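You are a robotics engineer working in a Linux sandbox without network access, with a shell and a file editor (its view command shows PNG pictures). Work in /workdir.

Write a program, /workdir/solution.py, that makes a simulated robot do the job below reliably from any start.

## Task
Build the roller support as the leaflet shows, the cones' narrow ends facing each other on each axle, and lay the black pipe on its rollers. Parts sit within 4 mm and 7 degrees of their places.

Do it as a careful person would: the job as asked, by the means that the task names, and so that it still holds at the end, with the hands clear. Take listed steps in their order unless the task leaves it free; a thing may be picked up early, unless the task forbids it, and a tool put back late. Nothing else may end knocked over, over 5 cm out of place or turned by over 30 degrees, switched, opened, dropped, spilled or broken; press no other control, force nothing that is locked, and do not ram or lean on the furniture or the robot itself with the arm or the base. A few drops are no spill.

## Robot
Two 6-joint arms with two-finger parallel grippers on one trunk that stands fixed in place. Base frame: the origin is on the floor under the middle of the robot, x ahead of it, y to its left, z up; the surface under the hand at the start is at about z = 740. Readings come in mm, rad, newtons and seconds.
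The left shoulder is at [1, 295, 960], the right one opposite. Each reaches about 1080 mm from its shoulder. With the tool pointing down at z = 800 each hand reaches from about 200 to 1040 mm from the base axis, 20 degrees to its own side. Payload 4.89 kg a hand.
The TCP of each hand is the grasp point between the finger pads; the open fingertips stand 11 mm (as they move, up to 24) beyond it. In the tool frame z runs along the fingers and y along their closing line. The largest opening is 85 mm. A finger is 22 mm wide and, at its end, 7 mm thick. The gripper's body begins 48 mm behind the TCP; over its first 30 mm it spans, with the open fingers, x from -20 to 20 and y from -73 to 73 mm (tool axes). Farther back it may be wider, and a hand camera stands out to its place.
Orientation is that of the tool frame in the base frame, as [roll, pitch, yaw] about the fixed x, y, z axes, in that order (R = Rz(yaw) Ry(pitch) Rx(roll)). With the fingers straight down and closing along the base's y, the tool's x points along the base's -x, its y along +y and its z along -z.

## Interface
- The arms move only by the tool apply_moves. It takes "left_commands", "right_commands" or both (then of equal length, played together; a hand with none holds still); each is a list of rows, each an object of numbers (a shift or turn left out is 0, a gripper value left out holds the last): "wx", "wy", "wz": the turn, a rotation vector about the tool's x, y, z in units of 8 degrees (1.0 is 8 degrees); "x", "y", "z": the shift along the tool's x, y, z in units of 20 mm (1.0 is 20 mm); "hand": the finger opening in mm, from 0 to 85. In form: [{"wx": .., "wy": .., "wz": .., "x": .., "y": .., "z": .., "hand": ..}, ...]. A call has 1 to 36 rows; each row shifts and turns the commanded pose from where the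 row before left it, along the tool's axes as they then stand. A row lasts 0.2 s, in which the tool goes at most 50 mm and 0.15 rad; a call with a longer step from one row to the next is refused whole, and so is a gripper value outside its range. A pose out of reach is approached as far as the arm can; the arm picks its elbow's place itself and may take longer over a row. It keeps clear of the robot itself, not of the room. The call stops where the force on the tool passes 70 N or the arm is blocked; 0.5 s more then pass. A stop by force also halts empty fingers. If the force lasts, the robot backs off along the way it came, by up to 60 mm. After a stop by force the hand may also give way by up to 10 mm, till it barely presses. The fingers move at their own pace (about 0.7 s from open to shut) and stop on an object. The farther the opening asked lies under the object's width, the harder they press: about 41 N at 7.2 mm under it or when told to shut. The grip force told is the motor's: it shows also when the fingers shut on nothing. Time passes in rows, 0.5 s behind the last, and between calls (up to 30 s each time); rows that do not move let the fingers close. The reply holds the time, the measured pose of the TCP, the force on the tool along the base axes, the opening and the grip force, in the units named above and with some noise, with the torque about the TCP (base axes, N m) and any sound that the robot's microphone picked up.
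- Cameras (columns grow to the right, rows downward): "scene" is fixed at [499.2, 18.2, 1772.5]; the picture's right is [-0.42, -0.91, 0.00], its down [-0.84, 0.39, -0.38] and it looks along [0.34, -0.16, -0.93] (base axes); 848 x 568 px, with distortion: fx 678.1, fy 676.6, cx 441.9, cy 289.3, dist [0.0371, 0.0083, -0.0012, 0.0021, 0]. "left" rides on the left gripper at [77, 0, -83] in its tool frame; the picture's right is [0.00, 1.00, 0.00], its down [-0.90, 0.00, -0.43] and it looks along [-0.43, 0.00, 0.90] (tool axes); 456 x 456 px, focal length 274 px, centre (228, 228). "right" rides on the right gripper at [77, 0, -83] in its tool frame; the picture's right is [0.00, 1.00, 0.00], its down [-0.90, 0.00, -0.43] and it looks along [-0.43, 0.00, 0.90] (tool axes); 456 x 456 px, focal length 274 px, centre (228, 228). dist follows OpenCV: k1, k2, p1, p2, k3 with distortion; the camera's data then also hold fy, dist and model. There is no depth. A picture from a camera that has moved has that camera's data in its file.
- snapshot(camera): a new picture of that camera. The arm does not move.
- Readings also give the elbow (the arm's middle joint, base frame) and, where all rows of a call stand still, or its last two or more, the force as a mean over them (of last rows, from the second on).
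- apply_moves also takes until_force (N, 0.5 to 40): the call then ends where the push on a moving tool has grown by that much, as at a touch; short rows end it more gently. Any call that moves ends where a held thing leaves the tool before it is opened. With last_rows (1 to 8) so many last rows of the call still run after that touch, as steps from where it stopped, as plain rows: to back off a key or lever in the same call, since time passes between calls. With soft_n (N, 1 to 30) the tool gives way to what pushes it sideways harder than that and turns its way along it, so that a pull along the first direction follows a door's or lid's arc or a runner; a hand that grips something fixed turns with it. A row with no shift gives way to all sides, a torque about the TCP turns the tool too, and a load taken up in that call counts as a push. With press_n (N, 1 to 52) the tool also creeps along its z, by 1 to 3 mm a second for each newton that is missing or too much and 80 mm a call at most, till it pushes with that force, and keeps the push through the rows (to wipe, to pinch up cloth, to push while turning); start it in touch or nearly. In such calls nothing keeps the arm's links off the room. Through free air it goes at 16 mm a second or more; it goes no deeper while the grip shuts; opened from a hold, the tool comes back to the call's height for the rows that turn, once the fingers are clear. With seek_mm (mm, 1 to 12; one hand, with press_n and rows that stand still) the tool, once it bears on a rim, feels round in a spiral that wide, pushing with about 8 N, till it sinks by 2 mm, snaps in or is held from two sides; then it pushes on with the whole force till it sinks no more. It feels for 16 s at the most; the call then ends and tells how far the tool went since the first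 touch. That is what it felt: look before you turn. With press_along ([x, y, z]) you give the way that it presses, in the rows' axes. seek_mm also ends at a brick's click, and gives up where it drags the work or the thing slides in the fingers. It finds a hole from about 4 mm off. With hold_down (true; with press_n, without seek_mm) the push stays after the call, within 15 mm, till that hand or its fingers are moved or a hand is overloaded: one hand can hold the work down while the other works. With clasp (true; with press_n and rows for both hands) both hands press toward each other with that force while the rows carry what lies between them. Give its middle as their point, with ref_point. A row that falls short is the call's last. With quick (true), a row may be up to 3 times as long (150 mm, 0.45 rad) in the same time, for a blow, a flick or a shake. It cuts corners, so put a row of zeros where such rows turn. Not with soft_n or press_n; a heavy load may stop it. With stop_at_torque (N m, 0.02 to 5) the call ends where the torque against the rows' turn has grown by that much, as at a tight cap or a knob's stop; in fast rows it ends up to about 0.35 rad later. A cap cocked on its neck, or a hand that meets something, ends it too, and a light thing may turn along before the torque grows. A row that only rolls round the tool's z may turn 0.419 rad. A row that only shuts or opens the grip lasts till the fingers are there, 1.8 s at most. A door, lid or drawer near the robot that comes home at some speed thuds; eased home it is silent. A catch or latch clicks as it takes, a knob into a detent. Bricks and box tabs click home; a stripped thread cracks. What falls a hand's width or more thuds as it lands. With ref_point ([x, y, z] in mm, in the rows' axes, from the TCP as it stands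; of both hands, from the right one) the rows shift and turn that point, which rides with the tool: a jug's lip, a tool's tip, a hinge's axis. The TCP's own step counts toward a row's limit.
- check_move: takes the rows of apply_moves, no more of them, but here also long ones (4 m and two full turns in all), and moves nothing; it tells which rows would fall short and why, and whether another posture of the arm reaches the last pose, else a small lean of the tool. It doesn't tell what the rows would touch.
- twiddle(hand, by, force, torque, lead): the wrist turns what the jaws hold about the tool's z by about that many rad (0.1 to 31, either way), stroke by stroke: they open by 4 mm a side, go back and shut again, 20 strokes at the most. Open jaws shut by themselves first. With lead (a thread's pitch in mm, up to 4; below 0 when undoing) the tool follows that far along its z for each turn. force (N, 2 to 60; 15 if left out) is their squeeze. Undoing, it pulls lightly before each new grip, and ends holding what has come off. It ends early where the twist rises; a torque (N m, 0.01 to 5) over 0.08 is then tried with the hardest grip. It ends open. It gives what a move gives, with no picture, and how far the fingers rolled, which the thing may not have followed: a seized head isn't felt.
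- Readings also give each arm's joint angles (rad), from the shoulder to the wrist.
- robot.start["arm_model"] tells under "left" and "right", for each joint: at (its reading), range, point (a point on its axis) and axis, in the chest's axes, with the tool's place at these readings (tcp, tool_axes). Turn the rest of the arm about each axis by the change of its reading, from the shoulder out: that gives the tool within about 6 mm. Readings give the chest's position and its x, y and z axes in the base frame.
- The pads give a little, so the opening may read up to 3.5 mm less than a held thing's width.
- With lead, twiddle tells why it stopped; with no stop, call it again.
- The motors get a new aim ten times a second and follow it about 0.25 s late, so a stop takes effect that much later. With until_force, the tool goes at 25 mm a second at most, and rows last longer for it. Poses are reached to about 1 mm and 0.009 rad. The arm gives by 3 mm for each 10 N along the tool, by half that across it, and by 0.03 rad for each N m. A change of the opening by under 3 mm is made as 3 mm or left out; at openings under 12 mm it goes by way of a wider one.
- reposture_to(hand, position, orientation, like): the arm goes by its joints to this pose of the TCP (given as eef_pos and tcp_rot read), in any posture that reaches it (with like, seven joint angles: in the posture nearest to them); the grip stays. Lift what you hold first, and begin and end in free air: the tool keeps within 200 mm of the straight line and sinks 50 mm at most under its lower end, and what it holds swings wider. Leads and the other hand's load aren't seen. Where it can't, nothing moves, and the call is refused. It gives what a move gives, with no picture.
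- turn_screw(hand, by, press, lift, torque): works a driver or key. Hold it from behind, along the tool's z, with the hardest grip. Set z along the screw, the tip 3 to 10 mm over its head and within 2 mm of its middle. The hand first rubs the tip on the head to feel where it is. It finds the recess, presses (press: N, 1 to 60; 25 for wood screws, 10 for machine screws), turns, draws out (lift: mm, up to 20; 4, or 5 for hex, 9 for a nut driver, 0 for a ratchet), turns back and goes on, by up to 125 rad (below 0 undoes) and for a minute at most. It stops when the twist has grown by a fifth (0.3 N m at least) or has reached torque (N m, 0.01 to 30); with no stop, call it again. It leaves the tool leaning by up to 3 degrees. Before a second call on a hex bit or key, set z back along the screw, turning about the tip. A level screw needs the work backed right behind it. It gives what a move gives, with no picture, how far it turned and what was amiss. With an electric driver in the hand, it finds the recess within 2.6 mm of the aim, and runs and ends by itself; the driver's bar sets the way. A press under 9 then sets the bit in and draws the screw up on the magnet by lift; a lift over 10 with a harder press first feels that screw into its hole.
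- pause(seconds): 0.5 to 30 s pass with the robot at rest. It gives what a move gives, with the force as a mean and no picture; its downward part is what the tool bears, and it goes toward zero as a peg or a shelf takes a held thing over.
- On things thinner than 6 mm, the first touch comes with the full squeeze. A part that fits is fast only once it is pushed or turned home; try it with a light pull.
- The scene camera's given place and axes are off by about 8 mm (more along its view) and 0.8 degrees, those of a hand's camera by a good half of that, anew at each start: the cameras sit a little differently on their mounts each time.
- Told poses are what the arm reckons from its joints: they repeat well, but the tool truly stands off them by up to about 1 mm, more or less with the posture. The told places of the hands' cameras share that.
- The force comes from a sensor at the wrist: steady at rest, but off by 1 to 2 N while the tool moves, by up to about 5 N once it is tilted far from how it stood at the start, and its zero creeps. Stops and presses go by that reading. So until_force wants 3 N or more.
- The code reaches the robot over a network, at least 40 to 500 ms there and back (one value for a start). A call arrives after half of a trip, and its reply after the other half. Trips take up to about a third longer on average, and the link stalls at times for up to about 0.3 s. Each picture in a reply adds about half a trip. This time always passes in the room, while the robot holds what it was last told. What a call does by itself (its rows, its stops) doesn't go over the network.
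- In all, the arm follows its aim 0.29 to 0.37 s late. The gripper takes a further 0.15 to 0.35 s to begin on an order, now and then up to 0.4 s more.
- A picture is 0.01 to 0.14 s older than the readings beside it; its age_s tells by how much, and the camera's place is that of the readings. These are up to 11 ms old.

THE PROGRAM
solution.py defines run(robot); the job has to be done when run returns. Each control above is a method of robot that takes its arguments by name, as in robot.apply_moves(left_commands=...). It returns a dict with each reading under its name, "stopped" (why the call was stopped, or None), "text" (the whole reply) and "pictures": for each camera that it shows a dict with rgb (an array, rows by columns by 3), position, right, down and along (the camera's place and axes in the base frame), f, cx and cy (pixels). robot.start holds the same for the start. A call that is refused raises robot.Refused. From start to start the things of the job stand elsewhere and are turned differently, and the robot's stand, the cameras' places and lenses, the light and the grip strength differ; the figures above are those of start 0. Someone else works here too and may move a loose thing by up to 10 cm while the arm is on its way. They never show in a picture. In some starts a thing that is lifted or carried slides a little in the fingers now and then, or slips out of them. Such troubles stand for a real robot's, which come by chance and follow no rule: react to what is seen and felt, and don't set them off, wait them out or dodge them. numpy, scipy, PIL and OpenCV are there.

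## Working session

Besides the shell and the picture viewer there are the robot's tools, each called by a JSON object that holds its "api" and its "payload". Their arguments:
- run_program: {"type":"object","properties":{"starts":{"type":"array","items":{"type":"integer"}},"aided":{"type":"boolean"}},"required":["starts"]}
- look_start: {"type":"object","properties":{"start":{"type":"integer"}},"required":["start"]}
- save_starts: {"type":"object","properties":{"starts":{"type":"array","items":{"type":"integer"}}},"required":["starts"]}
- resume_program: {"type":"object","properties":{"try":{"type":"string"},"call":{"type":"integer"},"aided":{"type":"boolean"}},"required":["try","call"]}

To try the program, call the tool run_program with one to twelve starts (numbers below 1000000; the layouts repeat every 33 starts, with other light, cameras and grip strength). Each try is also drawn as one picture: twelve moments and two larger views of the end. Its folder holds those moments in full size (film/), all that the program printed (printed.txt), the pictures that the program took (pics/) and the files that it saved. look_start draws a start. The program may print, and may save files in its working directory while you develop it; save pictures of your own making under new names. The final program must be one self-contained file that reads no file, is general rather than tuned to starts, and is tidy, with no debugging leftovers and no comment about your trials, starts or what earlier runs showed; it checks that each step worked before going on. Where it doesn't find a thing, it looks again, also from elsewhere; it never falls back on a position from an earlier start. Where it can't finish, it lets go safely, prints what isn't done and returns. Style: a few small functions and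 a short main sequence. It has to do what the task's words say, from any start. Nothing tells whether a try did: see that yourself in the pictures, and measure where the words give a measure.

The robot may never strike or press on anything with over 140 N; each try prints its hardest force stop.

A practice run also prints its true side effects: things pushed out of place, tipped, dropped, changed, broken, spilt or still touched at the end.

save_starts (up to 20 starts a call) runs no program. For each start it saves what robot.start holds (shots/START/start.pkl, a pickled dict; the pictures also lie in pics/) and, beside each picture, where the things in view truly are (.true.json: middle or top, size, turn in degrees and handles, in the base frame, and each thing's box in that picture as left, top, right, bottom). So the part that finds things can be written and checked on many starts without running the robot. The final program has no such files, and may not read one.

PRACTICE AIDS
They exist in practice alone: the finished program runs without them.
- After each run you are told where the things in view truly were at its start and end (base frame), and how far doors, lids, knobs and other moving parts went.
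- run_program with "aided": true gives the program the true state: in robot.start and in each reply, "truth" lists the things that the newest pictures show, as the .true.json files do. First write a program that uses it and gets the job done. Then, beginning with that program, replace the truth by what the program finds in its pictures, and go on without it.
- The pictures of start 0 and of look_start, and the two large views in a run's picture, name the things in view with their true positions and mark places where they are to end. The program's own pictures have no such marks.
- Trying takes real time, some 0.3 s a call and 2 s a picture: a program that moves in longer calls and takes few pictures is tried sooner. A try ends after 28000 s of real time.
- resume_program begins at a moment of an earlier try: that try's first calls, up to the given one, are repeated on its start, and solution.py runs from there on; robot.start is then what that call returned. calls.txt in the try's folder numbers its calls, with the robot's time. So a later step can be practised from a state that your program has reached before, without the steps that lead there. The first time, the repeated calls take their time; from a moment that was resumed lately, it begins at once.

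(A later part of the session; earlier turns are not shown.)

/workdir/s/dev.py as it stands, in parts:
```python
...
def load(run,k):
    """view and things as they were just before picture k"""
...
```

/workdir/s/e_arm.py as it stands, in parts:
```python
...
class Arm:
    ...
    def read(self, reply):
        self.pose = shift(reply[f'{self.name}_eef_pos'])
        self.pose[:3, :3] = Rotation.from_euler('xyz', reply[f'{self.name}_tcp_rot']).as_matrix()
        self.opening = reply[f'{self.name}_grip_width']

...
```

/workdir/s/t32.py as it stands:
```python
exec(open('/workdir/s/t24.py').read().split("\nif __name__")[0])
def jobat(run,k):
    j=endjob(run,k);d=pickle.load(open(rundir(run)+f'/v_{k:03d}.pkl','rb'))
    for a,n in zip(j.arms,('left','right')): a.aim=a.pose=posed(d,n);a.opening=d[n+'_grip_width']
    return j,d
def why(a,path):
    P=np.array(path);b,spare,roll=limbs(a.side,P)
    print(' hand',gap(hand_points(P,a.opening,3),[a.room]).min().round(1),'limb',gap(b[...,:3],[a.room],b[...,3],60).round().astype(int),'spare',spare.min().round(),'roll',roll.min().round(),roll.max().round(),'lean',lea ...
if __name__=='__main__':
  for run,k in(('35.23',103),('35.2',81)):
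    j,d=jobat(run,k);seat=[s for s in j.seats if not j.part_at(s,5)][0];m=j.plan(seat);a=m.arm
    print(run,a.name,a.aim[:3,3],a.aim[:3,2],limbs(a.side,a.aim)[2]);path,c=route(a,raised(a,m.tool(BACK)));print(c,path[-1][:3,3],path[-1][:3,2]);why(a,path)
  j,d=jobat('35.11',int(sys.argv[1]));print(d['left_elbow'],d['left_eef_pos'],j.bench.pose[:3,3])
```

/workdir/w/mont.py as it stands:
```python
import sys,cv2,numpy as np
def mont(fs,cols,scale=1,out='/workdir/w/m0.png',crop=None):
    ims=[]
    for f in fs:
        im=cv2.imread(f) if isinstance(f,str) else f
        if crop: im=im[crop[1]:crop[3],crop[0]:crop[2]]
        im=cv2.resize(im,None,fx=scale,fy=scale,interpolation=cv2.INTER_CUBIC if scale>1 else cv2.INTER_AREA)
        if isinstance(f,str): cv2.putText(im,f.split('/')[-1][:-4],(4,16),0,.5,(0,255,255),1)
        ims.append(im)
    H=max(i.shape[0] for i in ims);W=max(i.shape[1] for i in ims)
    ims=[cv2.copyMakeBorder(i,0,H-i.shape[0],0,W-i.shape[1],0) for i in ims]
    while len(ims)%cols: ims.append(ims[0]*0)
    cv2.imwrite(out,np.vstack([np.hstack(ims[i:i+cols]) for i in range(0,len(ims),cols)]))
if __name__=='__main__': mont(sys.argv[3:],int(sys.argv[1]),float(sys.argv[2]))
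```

```bash
cd /workdir/s; cat c_vision.py; cat wrap.py; cat t3.py t25.py t33.py t34.py chk.py ed.py dev.py
```

```text
# ---------------------------------------------------------------- seeing

PAINTS = {'table': (140, 140, 140), 'paper': (200, 200, 200), 'mirror': (170, 170, 170), 'hand': (30, 30, 30),
          'steel': (170, 170, 170), 'black': (55, 55, 58), 'red': (140, 45, 42), 'brass': (165, 120, 30),
          'yellow': (210, 175, 35), 'wood': (120, 85, 45), 'blue': (50, 90, 165), 'cream': (185, 177, 157)}
PAINT = {name: number for number, name in enumerate(PAINTS)}
COLOURS = np.array(list(PAINTS.values()), float)


def hue(colours, grey=140):
    """Which of a few distinct paints each colour shows, beside a table as bright as grey."""
    r, g, b = np.moveaxis(colours, -1, 0)
    light, yellow = colours.max(-1) / grey, (g - b) / np.maximum(r - b, 1)
    full = np.ptp(colours, axis=-1) / (colours.max(-1) + 10)
    tests = {'hand': light < .3, 'blue': (full > .3) & (b > r), 'red': (full > .3) & (yellow < .27), 'brass': full > .6,
             'wood': full > .3, 'cream': (light > 1.5) | (r - b > .07 * r + 3) & (yellow > .35), 'black': light < .6}
    return np.select(list(tests.values()), [PAINT[name] for name in tests], PAINT['table'])


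def whiteness(pictures):
    """The colour cast of a camera, from the grey table in its pictures."""
    rgb = np.vstack([cv2.blur(picture['rgb'], (5, 5))[:260:4, ::4].reshape(-1, 3) for picture in pictures]) + 1.
    rgb = rgb[(rgb.min(1) > 45) & (rgb.max(1) < 245) & (rgb.min(1) > .6 * rgb.max(1))]
    return np.median(rgb / rgb.mean(1, keepdims=True), 0)


def contrast(front, back):
    """The mix of R, G and B in which the front paint stands out, whatever the shading."""
    step = COLOURS[front] - COLOURS[back]
    hue = step - step.mean(-1, keepdims=True)
    stark = (front == PAINT['black']) & (back == PAINT['table']) | (front == PAINT['cream']) & (back == PAINT['hand'])
    stark |= front == PAINT['mirror']
    return unit(hue) * (norm(hue, axis=-1) > 15)[:, None] + .3 * unit(step) * stark[:, None]


class View:
    """One picture of a hand's camera."""

    def __init__(self, arm, picture):
        self.arm, self.focal = arm, picture['f']
        self.rgb = (picture['rgb'] / arm.white).astype(np.float32)
        self.centre = np.array([picture['cx'], picture['cy']]) - .5
        self.told = shift(picture['position'])
        self.told[:3, :3] = np.transpose([picture['right'], picture['down'], picture['along']])
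        self.hand = Thing('hand', arm.pose, solids=hand_shape(arm.opening))

    @property
    def camera(self):
        return self.told @ self.arm.mount

    def project(self, points):
        local = apply(inv(self.camera), points)
        return local[..., :2] / np.maximum(local[..., 2:], 1) * self.focal + self.centre

    def rays(self, pixels):
        return unit(np.c_[(pixels - self.centre) / self.focal, np.ones(len(pixels))] @ self.camera[:3, :3].T)

    def inside(self, pixels):
        return ((pixels > 2) & (pixels < 2 * self.centre - 2)).all(-1)

    def cast(self, things, pixels):
        """The paint that the models show at each pixel, and how far away it is."""
        rays, paint = self.rays(pixels), np.zeros(len(pixels), int)
        depth = np.full(len(pixels), np.inf)
        for thing in things + [self.hand]:
            eye, local = apply(inv(thing.pose), self.camera[:3, 3]), rays @ thing.pose[:3, :3]
            for solid in thing.solids:
                middle, size = (solid.low + solid.high) / 2 - eye, norm(solid.high - solid.low) / 2
                near = np.flatnonzero(middle @ middle - (local @ middle) ** 2 < size ** 2)
                reach = solid.hit(eye, local[near])
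                first = reach < depth[near]
                paint[near[first]], depth[near[first]] = PAINT[solid.paint], reach[first]
        return paint, depth

    def outline(self, thing, things):
        """Visible points on a thing's outline, their outward ways in the picture, and the paints on both sides."""
        rows = [np.zeros((0, 6))]
        for solid in thing.solids:
            corners = apply(thing.pose, solid.corners)
            if solid.paint in ('table', 'paper') or apply(inv(self.camera), corners)[:, 2].min() < 15:
                continue
            pixels = self.project(corners)
            ring = cv2.convexHull(pixels.astype(np.float32), returnPoints=False)[:, 0]
            ring = np.r_[ring, ring[0]]
            sides = np.diff(pixels[ring], axis=0)
            ends = np.r_[0, np.cumsum(norm(sides, axis=1))]
            along = np.arange(.5, ends[-1], np.clip(ends[-1] / 150, 1.5, 5))
            points = np.transpose([np.interp(along, ends, values) for values in corners[ring].T])
            outward = unit(sides[np.searchsorted(ends, along) - 1, ::-1] * (1, -1))
            rows.append(np.c_[points, outward, np.full(len(along), PAINT[solid.paint])])
        rows = np.vstack(rows)
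        rows = rows[self.inside(self.project(rows[:, :3]))]
        points, outward, front = rows[:, :3], rows[:, 3:5], rows[:, 5].astype(int)
        probes = self.project(points) + np.array([-2, -.3, .3, 2])[:, None, None] * outward
        paint, depth = (found.reshape(4, -1) for found in self.cast(things, probes.reshape(-1, 2)))
        seen = (paint[0] == front) & (paint[1] == front) & (paint[2] == paint[3])
        seen &= depth[1:3].min(0) > norm(points - self.camera[:3, 3], axis=1) - 25
        seen &= contrast(front, paint[3]).any(1)
        return points[seen], outward[seen], front[seen], paint[3, seen]

    def edges(self, points, outward, front, back, reach):
        """How many pixels outward of each outline point the picture's edge lies, and how clear it is."""
        steps = np.arange(-reach - 3, reach + 3.1, .5)
        line = (self.project(points)[:, None] + steps[:, None] * outward[:, None]).astype(np.float32)
        colours = cv2.remap(self.rgb, line, None, cv2.INTER_LINEAR, borderMode=cv2.BORDER_REPLICATE)
        fall = -2 * gaussian_filter1d(np.einsum('nsc,nc->ns', colours, contrast(front, back)), 2, order=1)
        fall = np.where((front == PAINT['mirror'])[:, None], abs(fall), fall)
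        best = fall[:, 6:-6].argmax(1) + 6
        before, peak, after = (fall[np.arange(len(best)), best + i] for i in (-1, 0, 1))
        error = steps[best] + .25 * (before - after) / np.minimum(before - 2 * peak + after, -1e-6)
        found = (peak >= np.maximum(before, after)) & (peak > 1.5)
        return np.where(found, error, reach), found * np.minimum(peak / 6, 1)

    def pull(self, points, outward, frame):
        """Pixels that outline points move outward for each mm and degree that a frame moves."""
        local = apply(inv(self.camera), points)
        grade = np.c_[outward, -(outward * local[:, :2]).sum(1) / local[:, 2]] * self.focal / local[:, 2:]
        grade = grade @ self.camera[:3, :3].T @ frame[:3, :3]
        return np.c_[grade, np.radians(np.cross(apply(inv(frame), points), grade))]


def nudge(step):
    return shift(step[:3]) @ turn(step[3:6])


def play(thing, level, height=0, tilt=0, yaw=0):
    """Freedom for a thing to shift and turn along the room's axes."""
    return block_diag(thing.pose[:3, :3].T * (level, level, height), thing.pose[:3, :3].T * (tilt, tilt, yaw))


def slack(thing, wide):
    """Freedom for a thing to slide along its way out of its holder."""
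    along = unit(thing.pose[:3, :3].T @ thing.way_out)
    return block_diag(4 * np.outer(along, along) + np.eye(3) * (2 if wide else .3), np.eye(3) * (5 if wide else .5))


def fit(views, things, free, reach, calibrate=False):
    """Move things onto the pictures' edges, and with calibrate the camera's mount too.

    For each thing to be moved, free holds six likely motions in its own axes; what it holds goes along.
    Returns for each the share of its outline that the pictures confirm.
    """
    arm, moving = views[0].arm, list(free)
    measured = [thing for thing in things if thing in free or thing.holder in free]
    starts, mount = [thing.local for thing in moving], arm.mount
    motions = block_diag(*free.values(), np.diag([6, 6, 6, 1, 1, 1]) * calibrate, .3 * np.eye(len(PAINTS)))
    state, size = np.zeros(len(motions)), 6 * len(moving) + 6
    for reach in (reach, reach, max(reach / 2, 3), max(reach / 4, 3), 3):
        rows = [np.zeros((0, len(motions) + 4))]
        for view, (number, thing) in product(views, enumerate(measured)):
            points, outward, front, back = view.outline(thing, things)
            if len(points):
                error, weight = view.edges(points, outward, front, back, reach)
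                grade = np.hstack([view.pull(points, outward, other.pose) if other in (thing, thing.holder)
                                   else np.zeros((len(points), 6)) for other in moving]
                                  + [-view.pull(points, outward, view.camera), np.eye(len(PAINTS))[front]]) @ motions
                leeway = np.maximum(1, .7 * view.focal / norm(points - view.camera[:3, 3], axis=1))
                error = error + grade[:, :size] @ state[:size]
                rows.append(np.c_[grade, error, weight, leeway, [number] * len(points)])
        rows = np.vstack(rows)
        grade, (error, weight, leeway, owner) = rows[:, :-4], rows[:, -4:].T
        for spread in np.geomspace(reach, reach / 5, 6):
            trust = weight / (1 + ((error - grade @ state) / spread) ** 2) ** 2 / (2 * spread) ** 2
            state = np.linalg.solve(grade.T * trust @ grade + np.eye(len(state)), grade.T * trust @ error)
        steps = motions @ state
        for number, thing in enumerate(moving):
            thing.local = starts[number] @ nudge(steps[6 * number:])
        arm.mount = mount @ nudge(steps[size - 6:])
    good = (weight > 0) & (abs(error - grade @ state) < leeway)
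    return {thing: good[owner == i].sum() / ((owner == i).sum() + 10) for i, thing in enumerate(measured)}


def follow_load(view, things):
    """Correct the pose of a held part that has slid down in the fingers; returns whether it has.

    Its turn is left alone where the outline tells little about it.
    """
    part, down = view.arm.load, unit(-view.hand.pose[2, :3] * (1, 0, 1))
    before, turning = part.local, part.kind not in ('sleeve', 'pin')
    pivot = apply(before, np.array(view.arm.hold.middle))

    def rate(slide, twist, freedom):
        part.local = shift(pivot + slide * down) @ turn(Y, twist) @ shift(-pivot) @ before
        axes = part.local[:3, :3].T
        free = block_diag(axes @ np.c_[freedom * down, Y, np.cross(down, Y)], axes * (0, freedom * turning, 0))
        share = fit([view], things, {part: free}, 8)[part]
        return share - .004 * norm(offset(before, part.local)[1]), part.local

    kept, found = rate(0, 0, .1)[0], before
    if kept < .55:
        starts = product((0, 6, 12, 18, 24), (0, -11, 11, -24, 24) if turning else (0,))
        share, pose = max((rate(*start, 5) for start in starts), key=lambda result: result[0])
        if share > kept + .2 and norm(apply(pose - before, part.corners), axis=1).max() > 6:
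            found = shift(0, before[1, 3] - pose[1, 3], 0) @ pose
    part.local = found
    return found is not before


class Patches:
    """A picture's coarse hues, beside those that the known things explain."""
    STEP = 3

    def __init__(self, view, known):
        colours = cv2.blur(view.rgb, (3, 3))[::self.STEP, ::self.STEP]
        pixels = np.argwhere(colours[..., 0] >= 0)[:, ::-1] * self.STEP
        paint, self.depth = (found.reshape(colours.shape[:2]) for found in view.cast(known, pixels))
        self.view, self.seen = view, hue(colours, np.median(colours[paint == PAINT['table']]))
        expected = hue(COLOURS)[paint]
        self.news = (expected != self.seen) & (paint != PAINT['paper']) & (self.seen != PAINT['hand'])
        self.news &= (expected != PAINT['brass']) | (self.seen != PAINT['wood'])

    def fits(self, wanted, cell=...):
        """Whether pixels show a hue that nothing else explains; brass in the shade looks like wood."""
        seen = self.seen[cell]
        return self.news[cell] & ((seen == wanted) | (seen == PAINT['wood']) & (wanted == PAINT['brass']))

    def places(self, wanted, height):
        """The spots on the floor under such pixels, if they lie at that height."""
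        rays = self.view.rays(np.argwhere(self.fits(wanted))[:, ::-1] * self.STEP)
        rays, eye = rays[rays[:, 2] < -.4], self.view.camera[:3, 3]
        return (eye + rays * (height - eye[2]) / rays[:, 2:]) * (1, 1, 0)

    def agreement(self, points, wanted):
        """How well each set of points shows the wanted hues."""
        pixels = self.view.project(points)
        inside = self.view.inside(pixels)
        cell = tuple(np.moveaxis(np.round(pixels[..., ::-1] * inside[..., None] / self.STEP).astype(int), -1, 0))
        visible = inside & (norm(points - self.view.camera[:3, 3], axis=-1) < self.depth[cell] + 10)
        wrong = (self.seen[cell] != wanted) & (self.seen[cell] != PAINT['hand'])
        return (visible * np.where(self.fits(wanted, cell), 1, -.7 * wrong)).mean(-1)


class Search:
    """The search for one thing in a set of pictures."""
    Find = namedtuple('Find', 'share pose holder way')

    def __init__(self, views, thing, things):
        self.views, self.thing, self.things = views, thing, things
        self.others = [other for other in things if thing not in (other, other.holder)]
        self.finds, self.dice = [self.Find(0, thing.pose, thing.holder, thing.way)], np.random.default_rng(0)
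        solids = [(np.eye(4), solid) for solid in thing.solids[:4] if solid.paint not in ('steel', 'mirror')]
        solids += [(part.local, part.solids[0]) for part in things if part.holder is thing and part.kind != 'room']
        count = 80 // len(solids)
        self.points = np.vstack([self.dice.dirichlet(np.full(len(solid.corners), 2 / len(solid.corners)), count)
                                 @ apply(local, solid.corners) for local, solid in solids])
        self.hues = np.repeat(hue(COLOURS[[PAINT[solid.paint] for _, solid in solids]]), count)
        self.patches = [Patches(view, self.others) for view in views]

    @property
    def best(self):
        return max(self.finds, key=lambda find: find.share)

    def agreement(self, points):
        return sum(seen.agreement(points, self.hues) for seen in self.patches)

    def guesses(self, rises, count):
        """Resting poses, lifted by the rises, at which the pictures show the thing's paint; the best first."""
        found, chosen = [], []
        for pose, rise in product(resting_poses(self.thing.kind, 10 * len(rises)), rises):
            level = apply(pose, self.thing.solids[0].corners.mean(0))[2] + rise
            places = np.vstack([seen.places(self.hues[0], level) for seen in self.patches])
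            places = np.unique(np.round(places / 5), axis=0) * 5 + rise * Z
            for other in self.others:
                if other.kind == 'room':
                    places = places[over(other, places)]
                elif other.kind == 'chair' and not rise:
< truncated lines 267-338 >
...ra])
        p['rgb'] = cv2.imencode('.png', p['rgb'])[1]; d.update(pic=p, cam=camera, state=_state())
        _pk.dump(d, open(f'v_{s.k:03d}.pkl', 'wb')); s.k += 1
        return r
def _state():
    j = _S['job']; T = j.things
    return dict(things=[(t.kind, t.local, t.holder.name if t.holder in j.arms else T.index(t.holder) if t.holder else None, t.way) for t in T], arms={a.name: (a.mount, a.white) for a in j.arms})
_NAMES = {'sleeve': 'spacer sleeve', 'cone': 'cone roller', 'pin': 'linch pin', 'cheek': 'front cheek', 'pipe': 'heating pipe', 'chair': 'roller chair'}
def _err(t):
    c = apply(t.pose, (t.corners.min(0) + t.corners.max(0)) / 2)
    L = [x for x in _S['truth'] or [] if x['name'] == _NAMES.get(t.kind)]
    if not L: return ''
    x = min(L, key=lambda x: norm(c - x['centre'])); return f"err{c - x['centre']} tilt{x['tilt']}/{np.degrees(np.arccos(np.clip(t.pose[2, 0 if t.kind not in ('chair', 'cheek') else 2], -1, 1))):.0f}"
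_fit = fit; _Q = {'quiet': 0}
def fit(views, things, free, *a, **k):
    b = {t: t.local for t in free}; r = _fit(views, things, free, *a, **k)
    t = list(free)[0]; _Q.setdefault('all', []).append(f"{r[t]:.2f}{_v(inv(b[t]) @ t.local)}")
    if not _Q['quiet']:
        _log(f"  fit p{_S['pic']}", ' | '.join(f"{t.kind} {r[t]:.2f} {_v(inv(b[t]) @ t.local)} {_err(t)}" for t in free), f'mount {_v(views[0].arm.mount)}' if k.get('calibrate') else '')
    return r
_search = Search.run
def _search2(self, *a, **k):
    _Q['quiet'] += 1; t0 = _tm.process_time(); r = _search(self, *a, **k); _Q['quiet'] -= 1; t = self.thing
    _log(f"  search p{_S['pic']}", t.kind, f'{r:.2f}', _v(t.pose), t.holder and t.holder.kind, _err(t), f'{_tm.process_time() - t0:.1f}s'); return r
Search.run = _search2
_follow = follow_load
def follow_load(view, things):
    _Q['quiet'] += 1; _Q['all'] = []; t = view.arm.load; b = t.local; r = _follow(view, things); _Q['quiet'] -= 1
    _log(f"  held p{_S['pic']} {t.kind}", _Q['all'][0], len(_Q['all']), f"SLID {_v(t.local @ inv(b))[3:]} {(t.local - b)[:3, 3]}" if r else '', _err(t)); return r
def _patch(cls, name):
    f = getattr(cls, name)
    def g(self, *a, **k):
        t0 = _tm.process_time()
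        if name == 'measure': _Q['all'] = []; _Q['quiet'] += 1
        if name == 'slide_home': _S['slide'] = a[0]
        if name == 'feel_height': b = self.load.local
        if name == 'let_go' and a and _S.get('slide'):
            s = _S['slide']; _log('  home F', _S['reply'][self.name + '_force'], 'off', s.holder.pose[:3, :3].T @ (self.load.pose - s.pose)[:3, 3], 'axis', s.pose[:3, :3].T @ self.load.pose[:3, 0])
        if name == 'line_up' and _DROPS: _drop(self, *a)
        try: r = f(self, *a, **k)
        except Trouble as e:
            if not getattr(e, 'told', 0): _log(' TROUBLE in', name, type(e).__name__, e); e.told = 1
            raise
        if name == 'measure':
            _Q['quiet'] -= 1; _log(f"  see p{_S['pic']} {a[1].kind}", ' '.join(_Q['all']), '->', _err(a[1]), '' if r else 'TROUBLE not seen')
        if name == 'plan': _log(f"PLAN {r.part.kind} {r.arm.name} cost {r.cost:.1f} hold {HOLDS[r.part.kind].index(r.hold) if r.hold in HOLDS[r.part.kind] else 'ANY'} from {r.part.pose[:3, 3]} to {r.seat.pose[:3, 3]} held {_v(inv(r.grip))[:3]} axis {inv(r.grip)[:3, 0]} {_tm.process_time() - t0:.1f}s")
        if name == 'feel_height': _log('  height', (self.load.local - b)[:3, 3], _err(self.load))
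        if name in ('slide_home', 'line_up', 'approach', 'travel') and not r: _log(' TROUBLE', name, 'False')
        return r
    setattr(cls, name, g)
for _n in [n for n, f in vars(Job).items() if callable(f) and n[0] != '_']: _patch(Job, _n)
for _n in ('slide_home', 'let_go', 'approach', 'feel_height'): _patch(Arm, _n)
def _drop(job, arm, seat, drop):
    """Forced drop on the way: open the hand at a random point of the carry."""
    key = job.seats.index(seat) if seat in job.seats else None
    if not _DROPS.get(key) or (key, 'done') in _S: return
    _S[key, 'done'] = 1; rng = np.random.default_rng(int(abs(job.chair.pose[0, 3]) * 1000) + key)
    if rng.random() > _DROPS[key]: return
    path = route(arm, raised(arm, shift(seat.way_out) @ seat.pose @ drop @ inv(arm.load.local)))[0]
    job.park(job.left if arm is job.right else job.right)
    arm.move(*path[:rng.integers(1, len(path))], step=12); _log('DROP', arm.load.kind, 'at', arm.load.pose[:3, 3])
    part = arm.unload(); arm.grip(arm.hold.opening); raise Missing(part)
_init = Job.__init__
def _init2(self, robot): _S['job'] = self; _init(self, robot)
Job.__init__ = _init2
_run = run
def run(robot):
    try: _run(_Robot(robot))
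    except Exception: _log(_tb.format_exc()); print(_tb.format_exc()[-300:])
    try:
        r = robot.snapshot(camera='scene'); _pk.dump(dict(state=_state(), truth=r.get('truth')), open('end.pkl', 'wb'))
    except Exception: pass
    open('log.txt', 'w').write('\n'.join(_LOG) + '\n')
exec(open('/workdir/s/dev.py').read())
def fakejob(i):
    j=Job.__new__(Job);j.bench,j.room,j.chair,j.parts=world(i);j.things=[j.bench,j.room,j.chair]+j.parts;j.cheek=j.parts[-1]
    j.arms=j.left,j.right=[FakeArm(),FakeArm()]
    for a,s in zip(j.arms,(1,-1)): a.side,a.room,a.failures,a.name,a.load,a.things=s,j.room,[],'L' if s>0 else 'R',None,j.things
    j.seats=leaflet(j.chair);return j
def solve(j,seat):
    out=''
    for n in range(5):
        try: m=j.plan(seat)
        except Trouble: return out+'NONE'
        out+=f"{m.arm.name}{(HOLDS[seat.kind].index(m.hold) if m.hold in HOLDS[seat.kind] else 'A') or ''}:{m.cost:.1f}d{fingertip(m.hold.width)-(inv(m.grip)@np.r_[m.hold.middle,1])[2]:.0f}"
        if m.seat is seat: m.part.settle(seat.pose,j.chair,seat.way);return out
        if not m.seat.holder: m.part.settle(m.seat.pose);out+='>table>'
        else: m.part.settle(m.seat.pose,j.bench,m.seat.way);out+='>peg>'
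    return out+'LOOP'
if __name__=='__main__':
  for i in map(int,sys.argv[1:]):
    j=fakejob(i);out=[];t0=time.time()
    for seat in j.seats:
        r=solve(j,seat);out.append(r)
        if not j.part_at(seat):
            p=[p for p in j.parts if p.kind==seat.kind and p.holder is not j.chair][0];p.settle(seat.pose,j.chair,seat.way)
    print(i,f'{time.time()-t0:.0f}s',' '.join(out),flush=True)
exec(open('/workdir/s/t3.py').read().split("\nif __name__")[0])
ims=[]
for i in map(int,sys.argv[1:]):
    j=fakejob(i);im=np.full((300,620,3),255,np.uint8);o=j.bench.pose[:3,3]
    px=lambda P:np.round(np.c_[300-(P[:,1]-o[1])*.62,100-(P[:,0]-o[0])*.62]).astype(np.int32)
    for t in j.things:
        for s in t.solids[:1 if t.kind=='room' else None]: cv2.polylines(im,[cv2.convexHull(px(apply(t.pose,s.corners)))],True,(120,120,120))
    out=[]
    for seat in j.seats:
      while not j.part_at(seat):
        m=j.plan(seat);a=m.arm;a.opening=m.hold.width;tool=m.part.pose@m.pick@m.grip;a.aim=shift(m.part.way_out)@tool;a.pose=tool
        m.part.settle(m.part.pose@m.pick,a);a.load,a.hold=m.part,m.hold;d=best_drop(a,m.seat);t0=time.time();path,c=route(a,raised(a,entry(a,m.seat,d)));out.append(f'{c:.1f}')
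        cv2.polylines(im,[px(np.array([(p@m.part.local)[:3,3] for p in path]))],False,{'sleeve':(0,160,255),'cone':(0,160,0),'pin':(255,0,0),'cheek':(0,0,255),'pipe':(0,0,0)}[seat.kind])
        a.load=None;m.part.settle(m.seat.pose,m.seat.holder,m.seat.way)
    print(i,*out,f'{time.time()-t0:.1f}s');ims.append(im)
mont(ims,2)
exec(open('/workdir/s/t32.py').read().split("\nif __name__")[0])
j,d=jobat('35.11',56);s=pickle.load(open('/workdir/runs/036_start11/s.pkl','rb'));P=posed(s,'left');b=limbs(1,P)[0]
print(np.c_[apply(inv(j.bench.pose),b[:,:3]),b[:,3],gap(b[:,None,:3],[j.room],b[:,None,3],90)][5:19].round())
import json
f=sorted(glob.glob('/workdir/runs/036_start11/pics/*scene.png'))[-1];im=cv2.imread(f);c=json.load(open(f[:-3]+'json'))
R=np.array([c['right'],c['down'],c['along']]);pr=lambda p:(lambda l:(l[:,:2]/l[:,2:]*c['f']+[c['cx'],c['cy']],l[:,2]))((p-c['position'])@R.T)
px,z=pr(b[:,:3])
for p,zz,r in zip(px,z,b[:,3]): cv2.circle(im,tuple(map(int,p)),int(r*c['f']/zz),(0,255,0))
q=pr(apply(j.bench.pose,np.array([[-200,495,h] for h in(0,200,400,600)])))[0].astype(np.int32);cv2.polylines(im,[q],False,(0,0,255))
cv2.imwrite('/workdir/w/m0.png',im)
exec(open('/workdir/s/dev.py').read())
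ims=[]
for run in sys.argv[2:]:
  C=[]
  for k in range(1,len(glob.glob(rundir(run)+'/v_*.pkl'))):
    v,T=load(run,k);b=[t for t in T if t.kind=='bench'][0];P=apply(b.pose,np.array([[-200,495,h] for h in range(-300,500,20)]))
    ok=v.inside(v.project(P))&(apply(inv(v.camera),P)[:,2]>50);C.append((ok.sum()+3*ok[15:].sum(),k))
  for _,k in sorted(C)[::-1][:int(sys.argv[1])]:
    v,T=load(run,k);b=[t for t in T if t.kind=='bench'][0];im=np.clip(v.rgb[...,::-1],0,255).astype(np.uint8).copy()
    for x,col in((-200,(0,0,255)),(-240,(0,255,0))):
        P=apply(b.pose,np.array([[x,495,h] for h in range(-700,900,20)]));P=P[apply(inv(v.camera),P)[:,2]>30]
        cv2.polylines(im,[v.project(P).astype(np.int32)],False,col)
    cv2.putText(im,f'{run}:{k}',(4,16),0,.5,(0,255,255),1);ims.append(im)
mont(ims,4)
# chk.py run... : final state against the seats, and the notable log lines
exec(open('/workdir/s/dev.py').read())
import re
NAMES={'sleeve':'spacer sleeve','cone':'cone roller','pin':'linch pin','cheek':'front cheek','pipe':'heating pipe'}
def judge(truth):
    T={}
    for t in truth: T.setdefault(t['name'],[]).append(t)
    if 'roller chair' not in T: return 'chair not seen'
    c=Thing('chair',chair_pose(T['roller chair'][0]));out=[];ok=True
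    for s in leaflet(c):
        p=apply(s.pose,(s.corners.min(0)+s.corners.max(0))/2);L=T.get(NAMES[s.kind],[])
        t=min(L,key=lambda t:norm(p-t['centre'])) if L else None
        d=norm(p-t['centre']) if t else 99
        if s.kind=='pin' and t: out.append(f"{d:.1f}/{180-t.get('tilt',180)}")
        elif s.kind in('pipe','cheek') and t: out.append(f"{d:.1f}/{(t['yaw']-T['roller chair'][0]['yaw']+90*(s.kind=='cheek'))%180-90:.0f}")
        else: out.append(f'{d:.1f}')
        ok&=d<3.8
    return ('OK  ' if ok else 'BAD ')+' '.join(out)
def story(d):
    """one short token for each event"""
    o=[]
    for l in open(d+'/log.txt'):
        w=l.split();t=float(w[0]) if w and re.fullmatch(r'[\d.]+',w[0]) else 0
        if 'PLAN' in l:
            o.append(f"\n  {w[0]} {w[3]} {w[4][0].upper()}{w[6]}"+(f'h{w[8]}' if w[8]!='0' else '')+('' if re.search(r'to \[\S+ \S+ (795.0|795.7|802.0|835.7)\]',l) else '>via'))
        elif 'DROP' in l: o.append('DROP')
        elif 'left the tool' in l: o.append('SLIP')
        elif 'SLID' in l: o.append('slid'+l[l.index('err'):].strip())
        elif 'SOUND' in l: o.append('leant' if 'leant' in l else 'snd')
        elif 'not seen' in l: o.append(f'unseen:{w[3]}:{w[4]}')
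        elif 'TROUBLE' in l and 'False' in l: o.append('!'+w[3])
        elif 'TROUBLE' in l: o.append('X'+w[4])
        elif 'search' in l and t>100 and (w[4]!='chair' or float(w[5])<.5):
            e=re.search(r'err\[(.*?)\] tilt(\S+)',l);o.append(f"[{w[3]} {w[4]} {w[5]}"+(f" e{norm(np.array(e[1].split(),float)):.0f} t{e[2]}" if e else '')+']')
        elif 'Error' in l: o.append(l.strip())
    return '\n'.join(x for x in ' '.join(o).split('\n') if len(x.split())>3)
if __name__=='__main__':
  for a in sys.argv[1:]:
    for d in sorted(glob.glob(f'/workdir/runs/{int(a):03d}_*'),key=lambda d:int(d.split('start')[1])):
        try: e=pickle.load(open(d+'/end.pkl','rb'));j=judge(e['truth']) if e['truth'] else 'unaided'
        except Exception as x: j=repr(x)
        print('==',d.split('/')[-1],j,open(d+'/printed.txt').read()[-100:].strip());print(story(d))
def sub(f,*pairs):
    s=open(f).read()
    for a,b in pairs:
        assert s.count(a)==1,(f,a,s.count(a))
        s=s.replace(a,b)
    open(f,'w').write(s)
def between(f,a,b,new):
    s=open(f).read();i=s.index(a);j=s.index(b,i) if b else len(s);open(f,'w').write(s[:i]+new+s[j:])
import pickle,sys,time,glob,json,os
sys.path.insert(0,'/workdir/w')
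from mont import mont
for f in sorted(glob.glob('/workdir/s/[a-f]_*.py')): exec(compile(open(f).read(),f,'exec'))
np.set_printoptions(precision=2,suppress=True,linewidth=170)
class FakeArm:
    def __init__(s,mount=None,white=(1,1,1)): s.mount=np.eye(4) if mount is None else mount; s.white=np.array(white,float)
def posed(d,h):
    T=shift(d[h+'_eef_pos']);T[:3,:3]=Rotation.from_euler('xyz',d[h+'_tcp_rot']).as_matrix();return T
def oldview(arm,run,n):
    d=pickle.load(open(glob.glob(f'/workdir/runs/{run}_*/v_{n}.pkl')[0],'rb'));h=d['cam']
    arm.pose=posed(d,h);arm.opening=d[h+'_grip_width'];v=View(arm,d['pic']);v.name=h;v.d=d;return v
def draw(v,things,only=None,s=2,hand=True,reach=2):
    im=cv2.resize(np.clip(v.rgb[...,::-1],0,255).astype(np.uint8),None,fx=s,fy=s,interpolation=cv2.INTER_CUBIC)
    for t in only or things:
        P,o,f,b=v.outline(t,things)
        if not len(P): continue
        e,w=v.edges(P,o,f,b,reach)
        for u,ee,ww in zip(v.project(P),e,w):
            cv2.circle(im,tuple(np.round((u+.5)*s-.5).astype(int).tolist()),0 if s<3 else 1,(0,255,0) if ww>0 and abs(ee)<1 else (255,0,255),-1)
    if hand:
        for so in v.hand.solids:
            cv2.polylines(im,[cv2.convexHull(np.round((v.project(apply(v.hand.pose,so.corners))+.5)*s).astype(np.int32))],True,(255,200,0),1)
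    return im
def show(T): return f'{T[:3,3]} {Rotation.from_matrix(T[:3,:3]).as_euler("xyz",degrees=True)}'
ON_TABLE_=[20,20,1,.1,.1,10]
def truth0(i):
    T={}
    for t in json.load(open(f'/workdir/shots/{i}/pics/000_scene.true.json'))['things']: T.setdefault(t['name'],[]).append(t)
    return T
def chair_pose(t):
    T=shift(*t['centre'][:2],740)@turn(Z,t['yaw']+90);return T@shift(74,0,0)
def cheek_pose(t): return shift(*t['centre'][:2],785)@turn(Z,t['yaw']+180)@shift(0,-14,0)
def world(i):
    T=truth0(i);o=np.array(T['heating pipe'][0]['centre'])-[716,-410,770]
    bench=Thing('bench',shift(896.5+o[0],-140+o[1],740));room=Thing('room',np.eye(4),bench)
    chair=Thing('chair',chair_pose(T['roller chair'][0]));cheek=Thing('cheek',cheek_pose(T['front cheek'][0]))
    return bench,room,chair,stock(bench)+[cheek]
def lean(T): return np.degrees(np.arccos(-T[2,2]))
def rundir(run): return glob.glob("/workdir/runs/%03d_start%s"%(int(str(run).split(".")[0]),(str(run)+".*").split(".")[1]))[0]
def load(run,k):
    """view and things as they were just before picture k"""
    d=pickle.load(open(f'{rundir(run)}/v_{k:03d}.pkl','rb'));d['pic']['rgb']=cv2.imdecode(d['pic']['rgb'],1);h=d['cam']
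    arms={n:FakeArm(m,w if w is not None else (1,1,1)) for n,(m,w) in d['state']['arms'].items()}
    for n,a in arms.items(): a.pose=posed(d,n);a.opening=d[n+'_grip_width'];a.side=1 if n=='left' else -1;a.name=n;a.aim=a.pose;a.load=None
    T=[Thing(k_,l,None,w) for k_,l,_,w in d['state']['things']]
    for t,(_,_,hd,_) in zip(T,d['state']['things']): t.holder=arms[hd] if isinstance(hd,str) else None if hd is None else T[hd]
    v=View(arms[h],d['pic']);v.d=d;v.arms=arms;return v,T
```

```bash
cd /workdir/runs; ls; grep -l leant */printed.txt */calls.txt 2>/dev/null; ls 035_start11; grep -n -B3 -A3 "leant" 035_start11/printed.txt | cut -c1-700 | head -60
```

```text
004_start20
005_start0
006_start0
007_start0
008_start0
009_start0
010_start0
011_start0
012_start0
013_start0
014_start0
015_start0
016_start0
017_start0
017_start1
017_start2
017_start3
018_start0
018_start1
018_start2
018_start3
018_start4
018_start5
019_start0
019_start1
019_start2
019_start3
019_start4
019_start5
020_start2
021_start2
022_start2
023_start1
023_start2
023_start3
023_start5
023_start6
023_start7
024_start5
025_start10
025_start11
025_start12
025_start13
025_start8
025_start9
026_start1
026_start14
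026_start2
026_start20
026_start3
026_start5
027_start1
028_start14
028_start15
028_start2
028_start20
028_start3
028_start5
029_start100
029_start101
030_start10
030_start11
030_start12
030_start13
030_start8
030_start9
031_start14
031_start3
031_start5
032_start13
032_start16
032_start17
032_start18
032_start19
032_start4
032_start6
032_start7
033_start21
033_start22
033_start23
033_start24
033_start25
033_start26
033_start27
033_start28
034_start0
034_start10
034_start29
034_start30
034_start31
034_start32
034_start9
035_start11
035_start12
035_start18
035_start2
035_start20
035_start23
035_start8
036_start11
037_start23
038_start2
020_start2/printed.txt
021_start2/printed.txt
036_start11/printed.txt
calls.txt
end.pkl
film
film.png
log.txt
pics
printed.txt
solution.py
v_000.pkl
v_001.pkl
v_002.pkl
v_003.pkl
v_004.pkl
v_005.pkl
v_006.pkl
v_007.pkl
v_008.pkl
v_009.pkl
v_010.pkl
v_011.pkl
v_012.pkl
v_013.pkl
v_014.pkl
v_015.pkl
v_016.pkl
v_017.pkl
v_018.pkl
v_019.pkl
v_020.pkl
v_021.pkl
v_022.pkl
v_023.pkl
v_024.pkl
v_025.pkl
v_026.pkl
v_027.pkl
v_028.pkl
v_029.pkl
v_030.pkl
v_031.pkl
v_032.pkl
v_033.pkl
v_034.pkl
v_035.pkl
v_036.pkl
v_037.pkl
v_038.pkl
v_039.pkl
v_040.pkl
v_041.pkl
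v_042.pkl
v_043.pkl
v_044.pkl
v_045.pkl
v_046.pkl
v_047.pkl
v_048.pkl
v_049.pkl
v_050.pkl
v_051.pkl
v_052.pkl
v_053.pkl
v_054.pkl
v_055.pkl
v_056.pkl
v_057.pkl
v_058.pkl
v_059.pkl
v_060.pkl
v_061.pkl
v_062.pkl
v_063.pkl
v_064.pkl
v_065.pkl
v_066.pkl
v_067.pkl
v_068.pkl
v_069.pkl
v_070.pkl
v_071.pkl
v_072.pkl
v_073.pkl
v_074.pkl
v_075.pkl
v_076.pkl
v_077.pkl
v_078.pkl
v_079.pkl
```

```bash
cd /workdir/runs; cat 036_start11/printed.txt | cut -c1-1500 | head -40; grep -n -B6 -A6 "leant" 035_start11/log.txt | cut -c1-600 | head -60; grep -l leant */log.txt
```

```text
time_s: 752.7
left_eef_pos: [732.7, 201.6, 901.0]
left_tcp_rot: [3.135, 0.131, 2.881]
left_force: [0.1, 0.2, -0.9]
left_ft_torque: [-0.03, 0.04, -0.01]
left_grip_width: 15.2
left_grasp_force: 36.9
left_joint angles: [0.12, 0.552, 0.0, 1.536, 2.218, 1.56, -0.14]
left_elbow: [279.8, 386.1, 1321.9]
right_eef_pos: [399.6, -339.5, 999.6]
right_tcp_rot: [-3.14, -0.002, 3.14]
right_force: [-1.5, -1.6, 0.0]
right_ft_torque: [0.21, -0.2, 0.0]
right_grip_width: 85.2
right_grasp_force: 0.2
right_joint angles: [-0.161, -0.365, 0.0, 2.234, 1.866, 1.573, -0.159]
right_elbow: [-89.0, -389.1, 1357.1]
left joints allow a turn about the tool's z of: [2.793, -3.142]
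the left forearm leant on something, up to 59 N
chest position: [-0.1, -0.1, 959.8]
chest axes: [[1.0, -0.0001, 0.0], [0.0001, 1.0, 0.0], [0.0, 0.0, 1.0]]
hardest press of base, trunk or arm so far: 54 N
stops so far: 1
stopped in row 8 (left hand): the arm was blocked (forearm on something outside); the commanded pose is now the measured one
97- 719.3 c236   STOP right row 10 (right hand): the force on the tool changed by as mu [755.2, -177.9, 831.2] F [-0.4, -2.7, 1.8] w 15.2
98- 719.3 c236   home F [-0.4, -2.7, 1.8] off [0.1 0.1 0.5] axis [1.0 0 0]
99- 725.6 c240   see p55 pin 0.20[0.1 0.1 0 0 0 0] 0.84[-1.3 1.0 -0.1 -0.1 -0.5 -4.5] -> err[0.1 1.1 1.8] tilt174/176 
100- 725.6 c240 PLAN pin left cost 3.3 hold 0 from [750.2 250.1 774.5] to [773.7 -79.4 802.0] held [5.0 0 28.3] axis [0.1 0 1.0] 0.5s
101- 734.9 c243   see p56 pin 0.84[-0.7 -0.1 0 0 0 0.1] 0.84[0.3 -0.3 0.7 0 -0.4 0.4] -> err[0.5 1.5 1.2] tilt180/180 
102- 752.7 c248   STOP left row 8 (left hand): the arm was blocked (forearm on somethin [733.1, 201.5, 901.2] F [0.1, 0.2, -0.9] w 15.2
103: 752.7 c248   SOUND ['the left forearm leant on something, up to 59 N']
104- 752.7 c248  TROUBLE travel False
105- 752.7 c248  TROUBLE line_up False
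106- 769.7 c253   search p58 chair 0.86 [873.7 -146.0 740.0 0 0 -9.8] None err[0.9 1.6 0.5] tilt0/0 5.2s
107- 792.9 c259   search p61 chair 0.88 [873.6 -146.1 740.0 0 0 -9.8] None err[0.7 1.4 0.5] tilt0/0 8.0s
108- 806.5 c261   held p62 pin 0.53[0 -1.2 -0.3 0 0 0] 6  err[0.1 -0.1 0.9] tilt180/180
109- 806.5 c261   see p62 chair 0.74[0.3 0.3 0 0 0 0] 0.73[0.3 0.4 0 0 0 0.1] -> err[1.1 1.6 0.5] tilt0/0 
035_start11/log.txt
```

```bash
cd /workdir/s; python3 t33.py; head -40 wrap.py
```

```text
[[-445.  530.  485.   50.   90.]
 [-411.  526.  466.   50.   90.]
 [-377.  522.  446.   50.   90.]
 [-343.  518.  427.   50.   90.]
 [-309.  514.  407.   50.   59.]
 [-275.  510.  388.   50.   25.]
 [-278.  486.  388.   44.   34.]
 [-290.  445.  387.   44.   55.]
 [-301.  403.  386.   44.   90.]
 [-313.  362.  385.   44.   90.]
 [-293.  360.  388.   44.   90.]
 [-245.  354.  404.   44.   90.]
 [-197.  349.  421.   44.   90.]
 [-195.  348.  401.   42.   90.]]


# ================= development wrapper
import pickle as _pk, time as _tm, traceback as _tb
np.set_printoptions(precision=1, suppress=True, linewidth=200, formatter={'float': lambda x: '0' if abs(x) < .05 else f'{x:.1f}'})
_LOG, _S = [], {'t': 0, 'n': 0, 'job': None, 'truth': None}
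_DROPS = {}  #DROPS
def _log(*a): _LOG.append(f"{_S['t']:6.1f} c{_S['n']} " + ' '.join(map(str, a)))
def _v(T): return np.r_[T[:3, 3], Rotation.from_matrix(T[:3, :3]).as_rotvec(degrees=True)]
class _Robot:
    def __init__(s, r): s.r, s.start, s.Refused, s.k = r, r.start, r.Refused, 0
    def __getattr__(s, n): return getattr(s.r, n)
    def apply_moves(s, **kw):
        r = s.r.apply_moves(**kw); _S['t'] = r['time_s']; _S['n'] += 1
        h = 'left' if 'left_commands' in kw else 'right'
        if r['stopped']: _log('  STOP', h, r['stopped'][11:70], r[h + '_eef_pos'], 'F', r[h + '_force'], 'w', r[h + '_grip_width'])
        snd = [l[:150] for l in r['text'].split('\n') if 'sound' in l.lower() or 'heard' in l.lower() or 'thud' in l or 'leant' in l]
        if snd: _log('  SOUND', snd)
        _S['reply'] = r
        return r
    def snapshot(s, camera):
        r = s.r.snapshot(camera=camera); _S['n'] += 1; _S['truth'] = r.get('truth'); _S['pic'] = s.k
        job = _S['job']; d = {k: v for k, v in {**_S['reply'], **r}.items() if k != 'pictures'}; p = dict(r['pictures'][camera])
        p['rgb'] = cv2.imencode('.png', p['rgb'])[1]; d.update(pic=p, cam=camera, state=_state())
        _pk.dump(d, open(f'v_{s.k:03d}.pkl', 'wb')); s.k += 1
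        return r
def _state():
    j = _S['job']; T = j.things
    return dict(things=[(t.kind, t.local, t.holder.name if t.holder in j.arms else T.index(t.holder) if t.holder else None, t.way) for t in T], arms={a.name: (a.mount, a.white) for a in j.arms})
_NAMES = {'sleeve': 'spacer sleeve', 'cone': 'cone roller', 'pin': 'linch pin', 'cheek': 'front cheek', 'pipe': 'heating pipe', 'chair': 'roller chair'}
def _err(t):
    c = apply(t.pose, (t.corners.min(0) + t.corners.max(0)) / 2)
    L = [x for x in _S['truth'] or [] if x['name'] == _NAMES.get(t.kind)]
    if not L: return ''
    x = min(L, key=lambda x: norm(c - x['centre'])); return f"err{c - x['centre']} tilt{x['tilt']}/{np.degrees(np.arccos(np.clip(t.pose[2, 0 if t.kind not in ('chair', 'cheek') else 2], -1, 1))):.0f}"
_fit = fit; _Q = {'quiet': 0}
def fit(views, things, free, *a, **k):
    b = {t: t.local for t in free}; r = _fit(views, things, free, *a, **k)
    t = list(free)[0]; _Q.setdefault('all', []).append(f"{r[t]:.2f}{_v(inv(b[t]) @ t.local)}")
    if not _Q['quiet']:
```

```bash
cd /workdir/w; python3 -c "
import cv2,glob
im=cv2.imread('m0.png');f=sorted(glob.glob('/workdir/runs/036_start11/pics/*scene.png'))[-1];raw=cv2.imread(f)
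import numpy as np
a=np.hstack([raw[:400,:420],im[:400,:420]]);cv2.imwrite('m1.png',cv2.resize(a,None,fx=1.8,fy=1.8,interpolation=cv2.INTER_CUBIC))"; ls /workdir/runs/036_start11 /workdir/runs/036_start11/film /workdir/runs/035_start11/film
```

```text
/workdir/runs/035_start11/film:
00_0s.png
01_52s.png
02_78s.png
03_128s.png
04_167s.png
05_243s.png
06_316s.png
07_460s.png
08_571s.png
09_793s.png
10_940s.png
11_993s.png

/workdir/runs/036_start11:
calls.txt
film
film.png
pics
printed.txt
s.pkl
solution.py

/workdir/runs/036_start11/film:
00_0s.png
01_35s.png
02_69s.png
03_103s.png
04_138s.png
05_177s.png
06_243s.png
07_316s.png
08_411s.png
09_513s.png
10_677s.png
11_754s.png
```

View /workdir/w/m1.png

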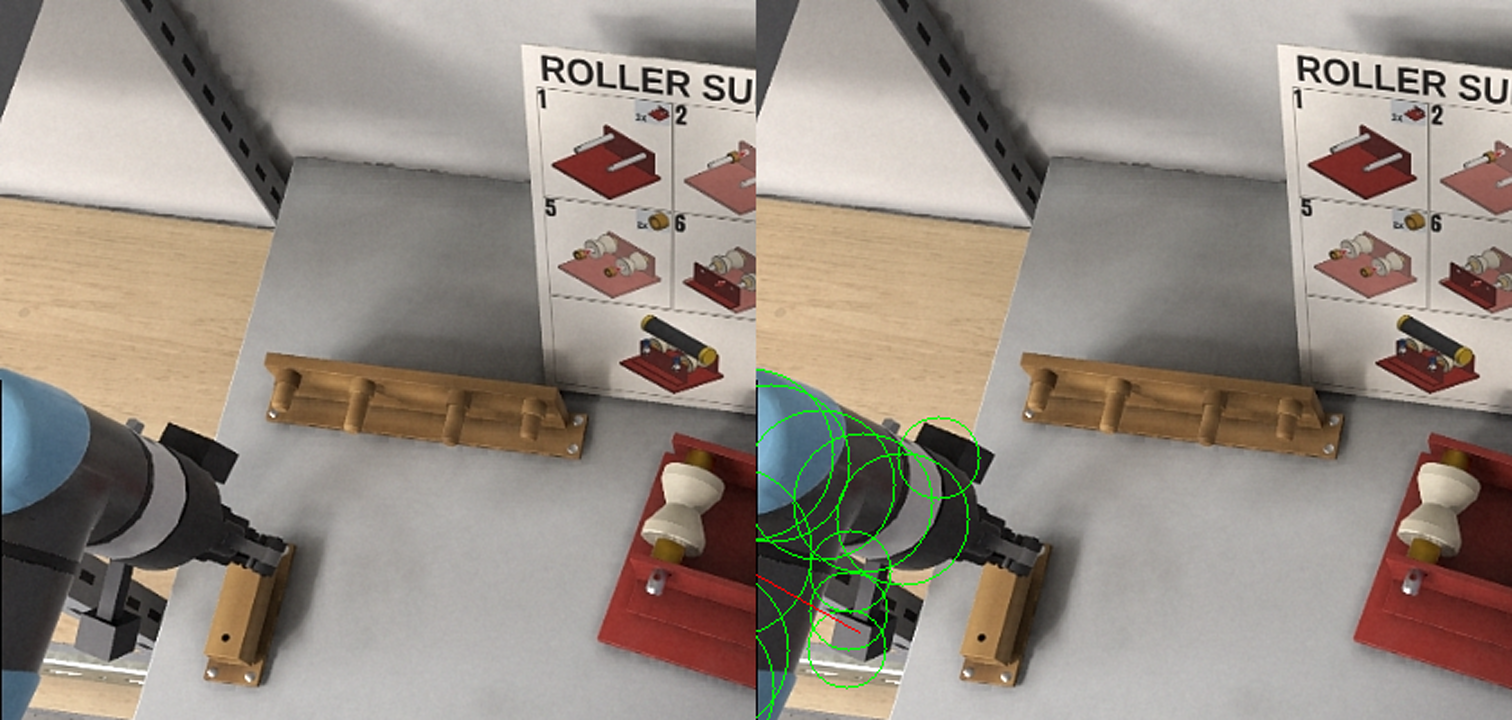

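View /workdir/runs/036_start11/film/11_754s.png

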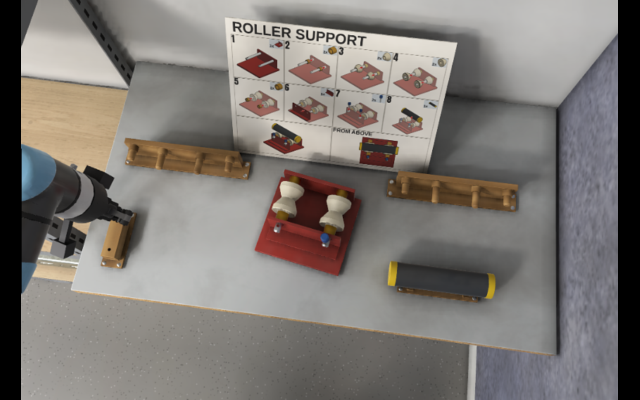

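```bash
cd /workdir/s; python3 - <<'E'
exec(open('dev.py').read())
d=pickle.load(open('/workdir/shots/11/start.pkl','rb'))
for j in d['arm_model']['left']['joints'] if 'joints' in d['arm_model']['left'] else [d['arm_model']['left']]: print(j)
E
cat /workdir/runs/020_start2/printed.txt | grep -A0 -E "leant|eef_pos|tcp_rot|joint angles" | head -20
```

```text
{'at': [0.29077, 0.28536, 0.0, 1.39434, 1.6804, 1.57045, 0.29077], 'range': [[-2.96706, 2.96706], [-1.65806, 1.95477], [0.0, 0.0], [0.03491, 2.86234], [-1.15192, 4.76475], [-2.96706, 2.96706], [-3.05433, 3.05433]], 'point': [[60.0, 420.0, 0.0], [20.4, 287.8, 0.0], [20.4, 287.8, 0.0], [172.6, 379.0, 407.8], [545.9, 267.3, 365.2], [509.5, 145.6, 365.2], [605.4, 116.9, 265.3]], 'axis': [[0.0, 0.0, -1.0], [0.2867, 0.958, 0.0], [0.0, 0.0, 0.0], [0.2867, 0.958, 0.0], [-0.2867, -0.958, 0.0], [0.958, -0.2867, 0.0007], [-0.0006, 0.0005, 1.0]], 'slides': [False, False, False, False, False, False, False], 'tcp': [605.5, 116.8, 123.2], 'tool_axes': [[-1.0, 0.0, -0.0006], [0.0, 1.0, -0.0005], [0.0006, -0.0005, -1.0]]}
left_eef_pos: [924.0, 182.4, 814.6]
left_tcp_rot: [2.601, 0.232, 3.004]
--
left_joint angles: [0.262, 1.18, 0.0, 0.705, 2.042, 2.135, 0.143]
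--
right_eef_pos: [399.9, -341.2, 1000.2]
right_tcp_rot: [-3.138, 0.004, -3.138]
--
right_joint angles: [-0.159, -0.367, 0.0, 2.234, 1.871, 1.576, -0.162]
--
the left forearm leant on something, up to 40 N
```

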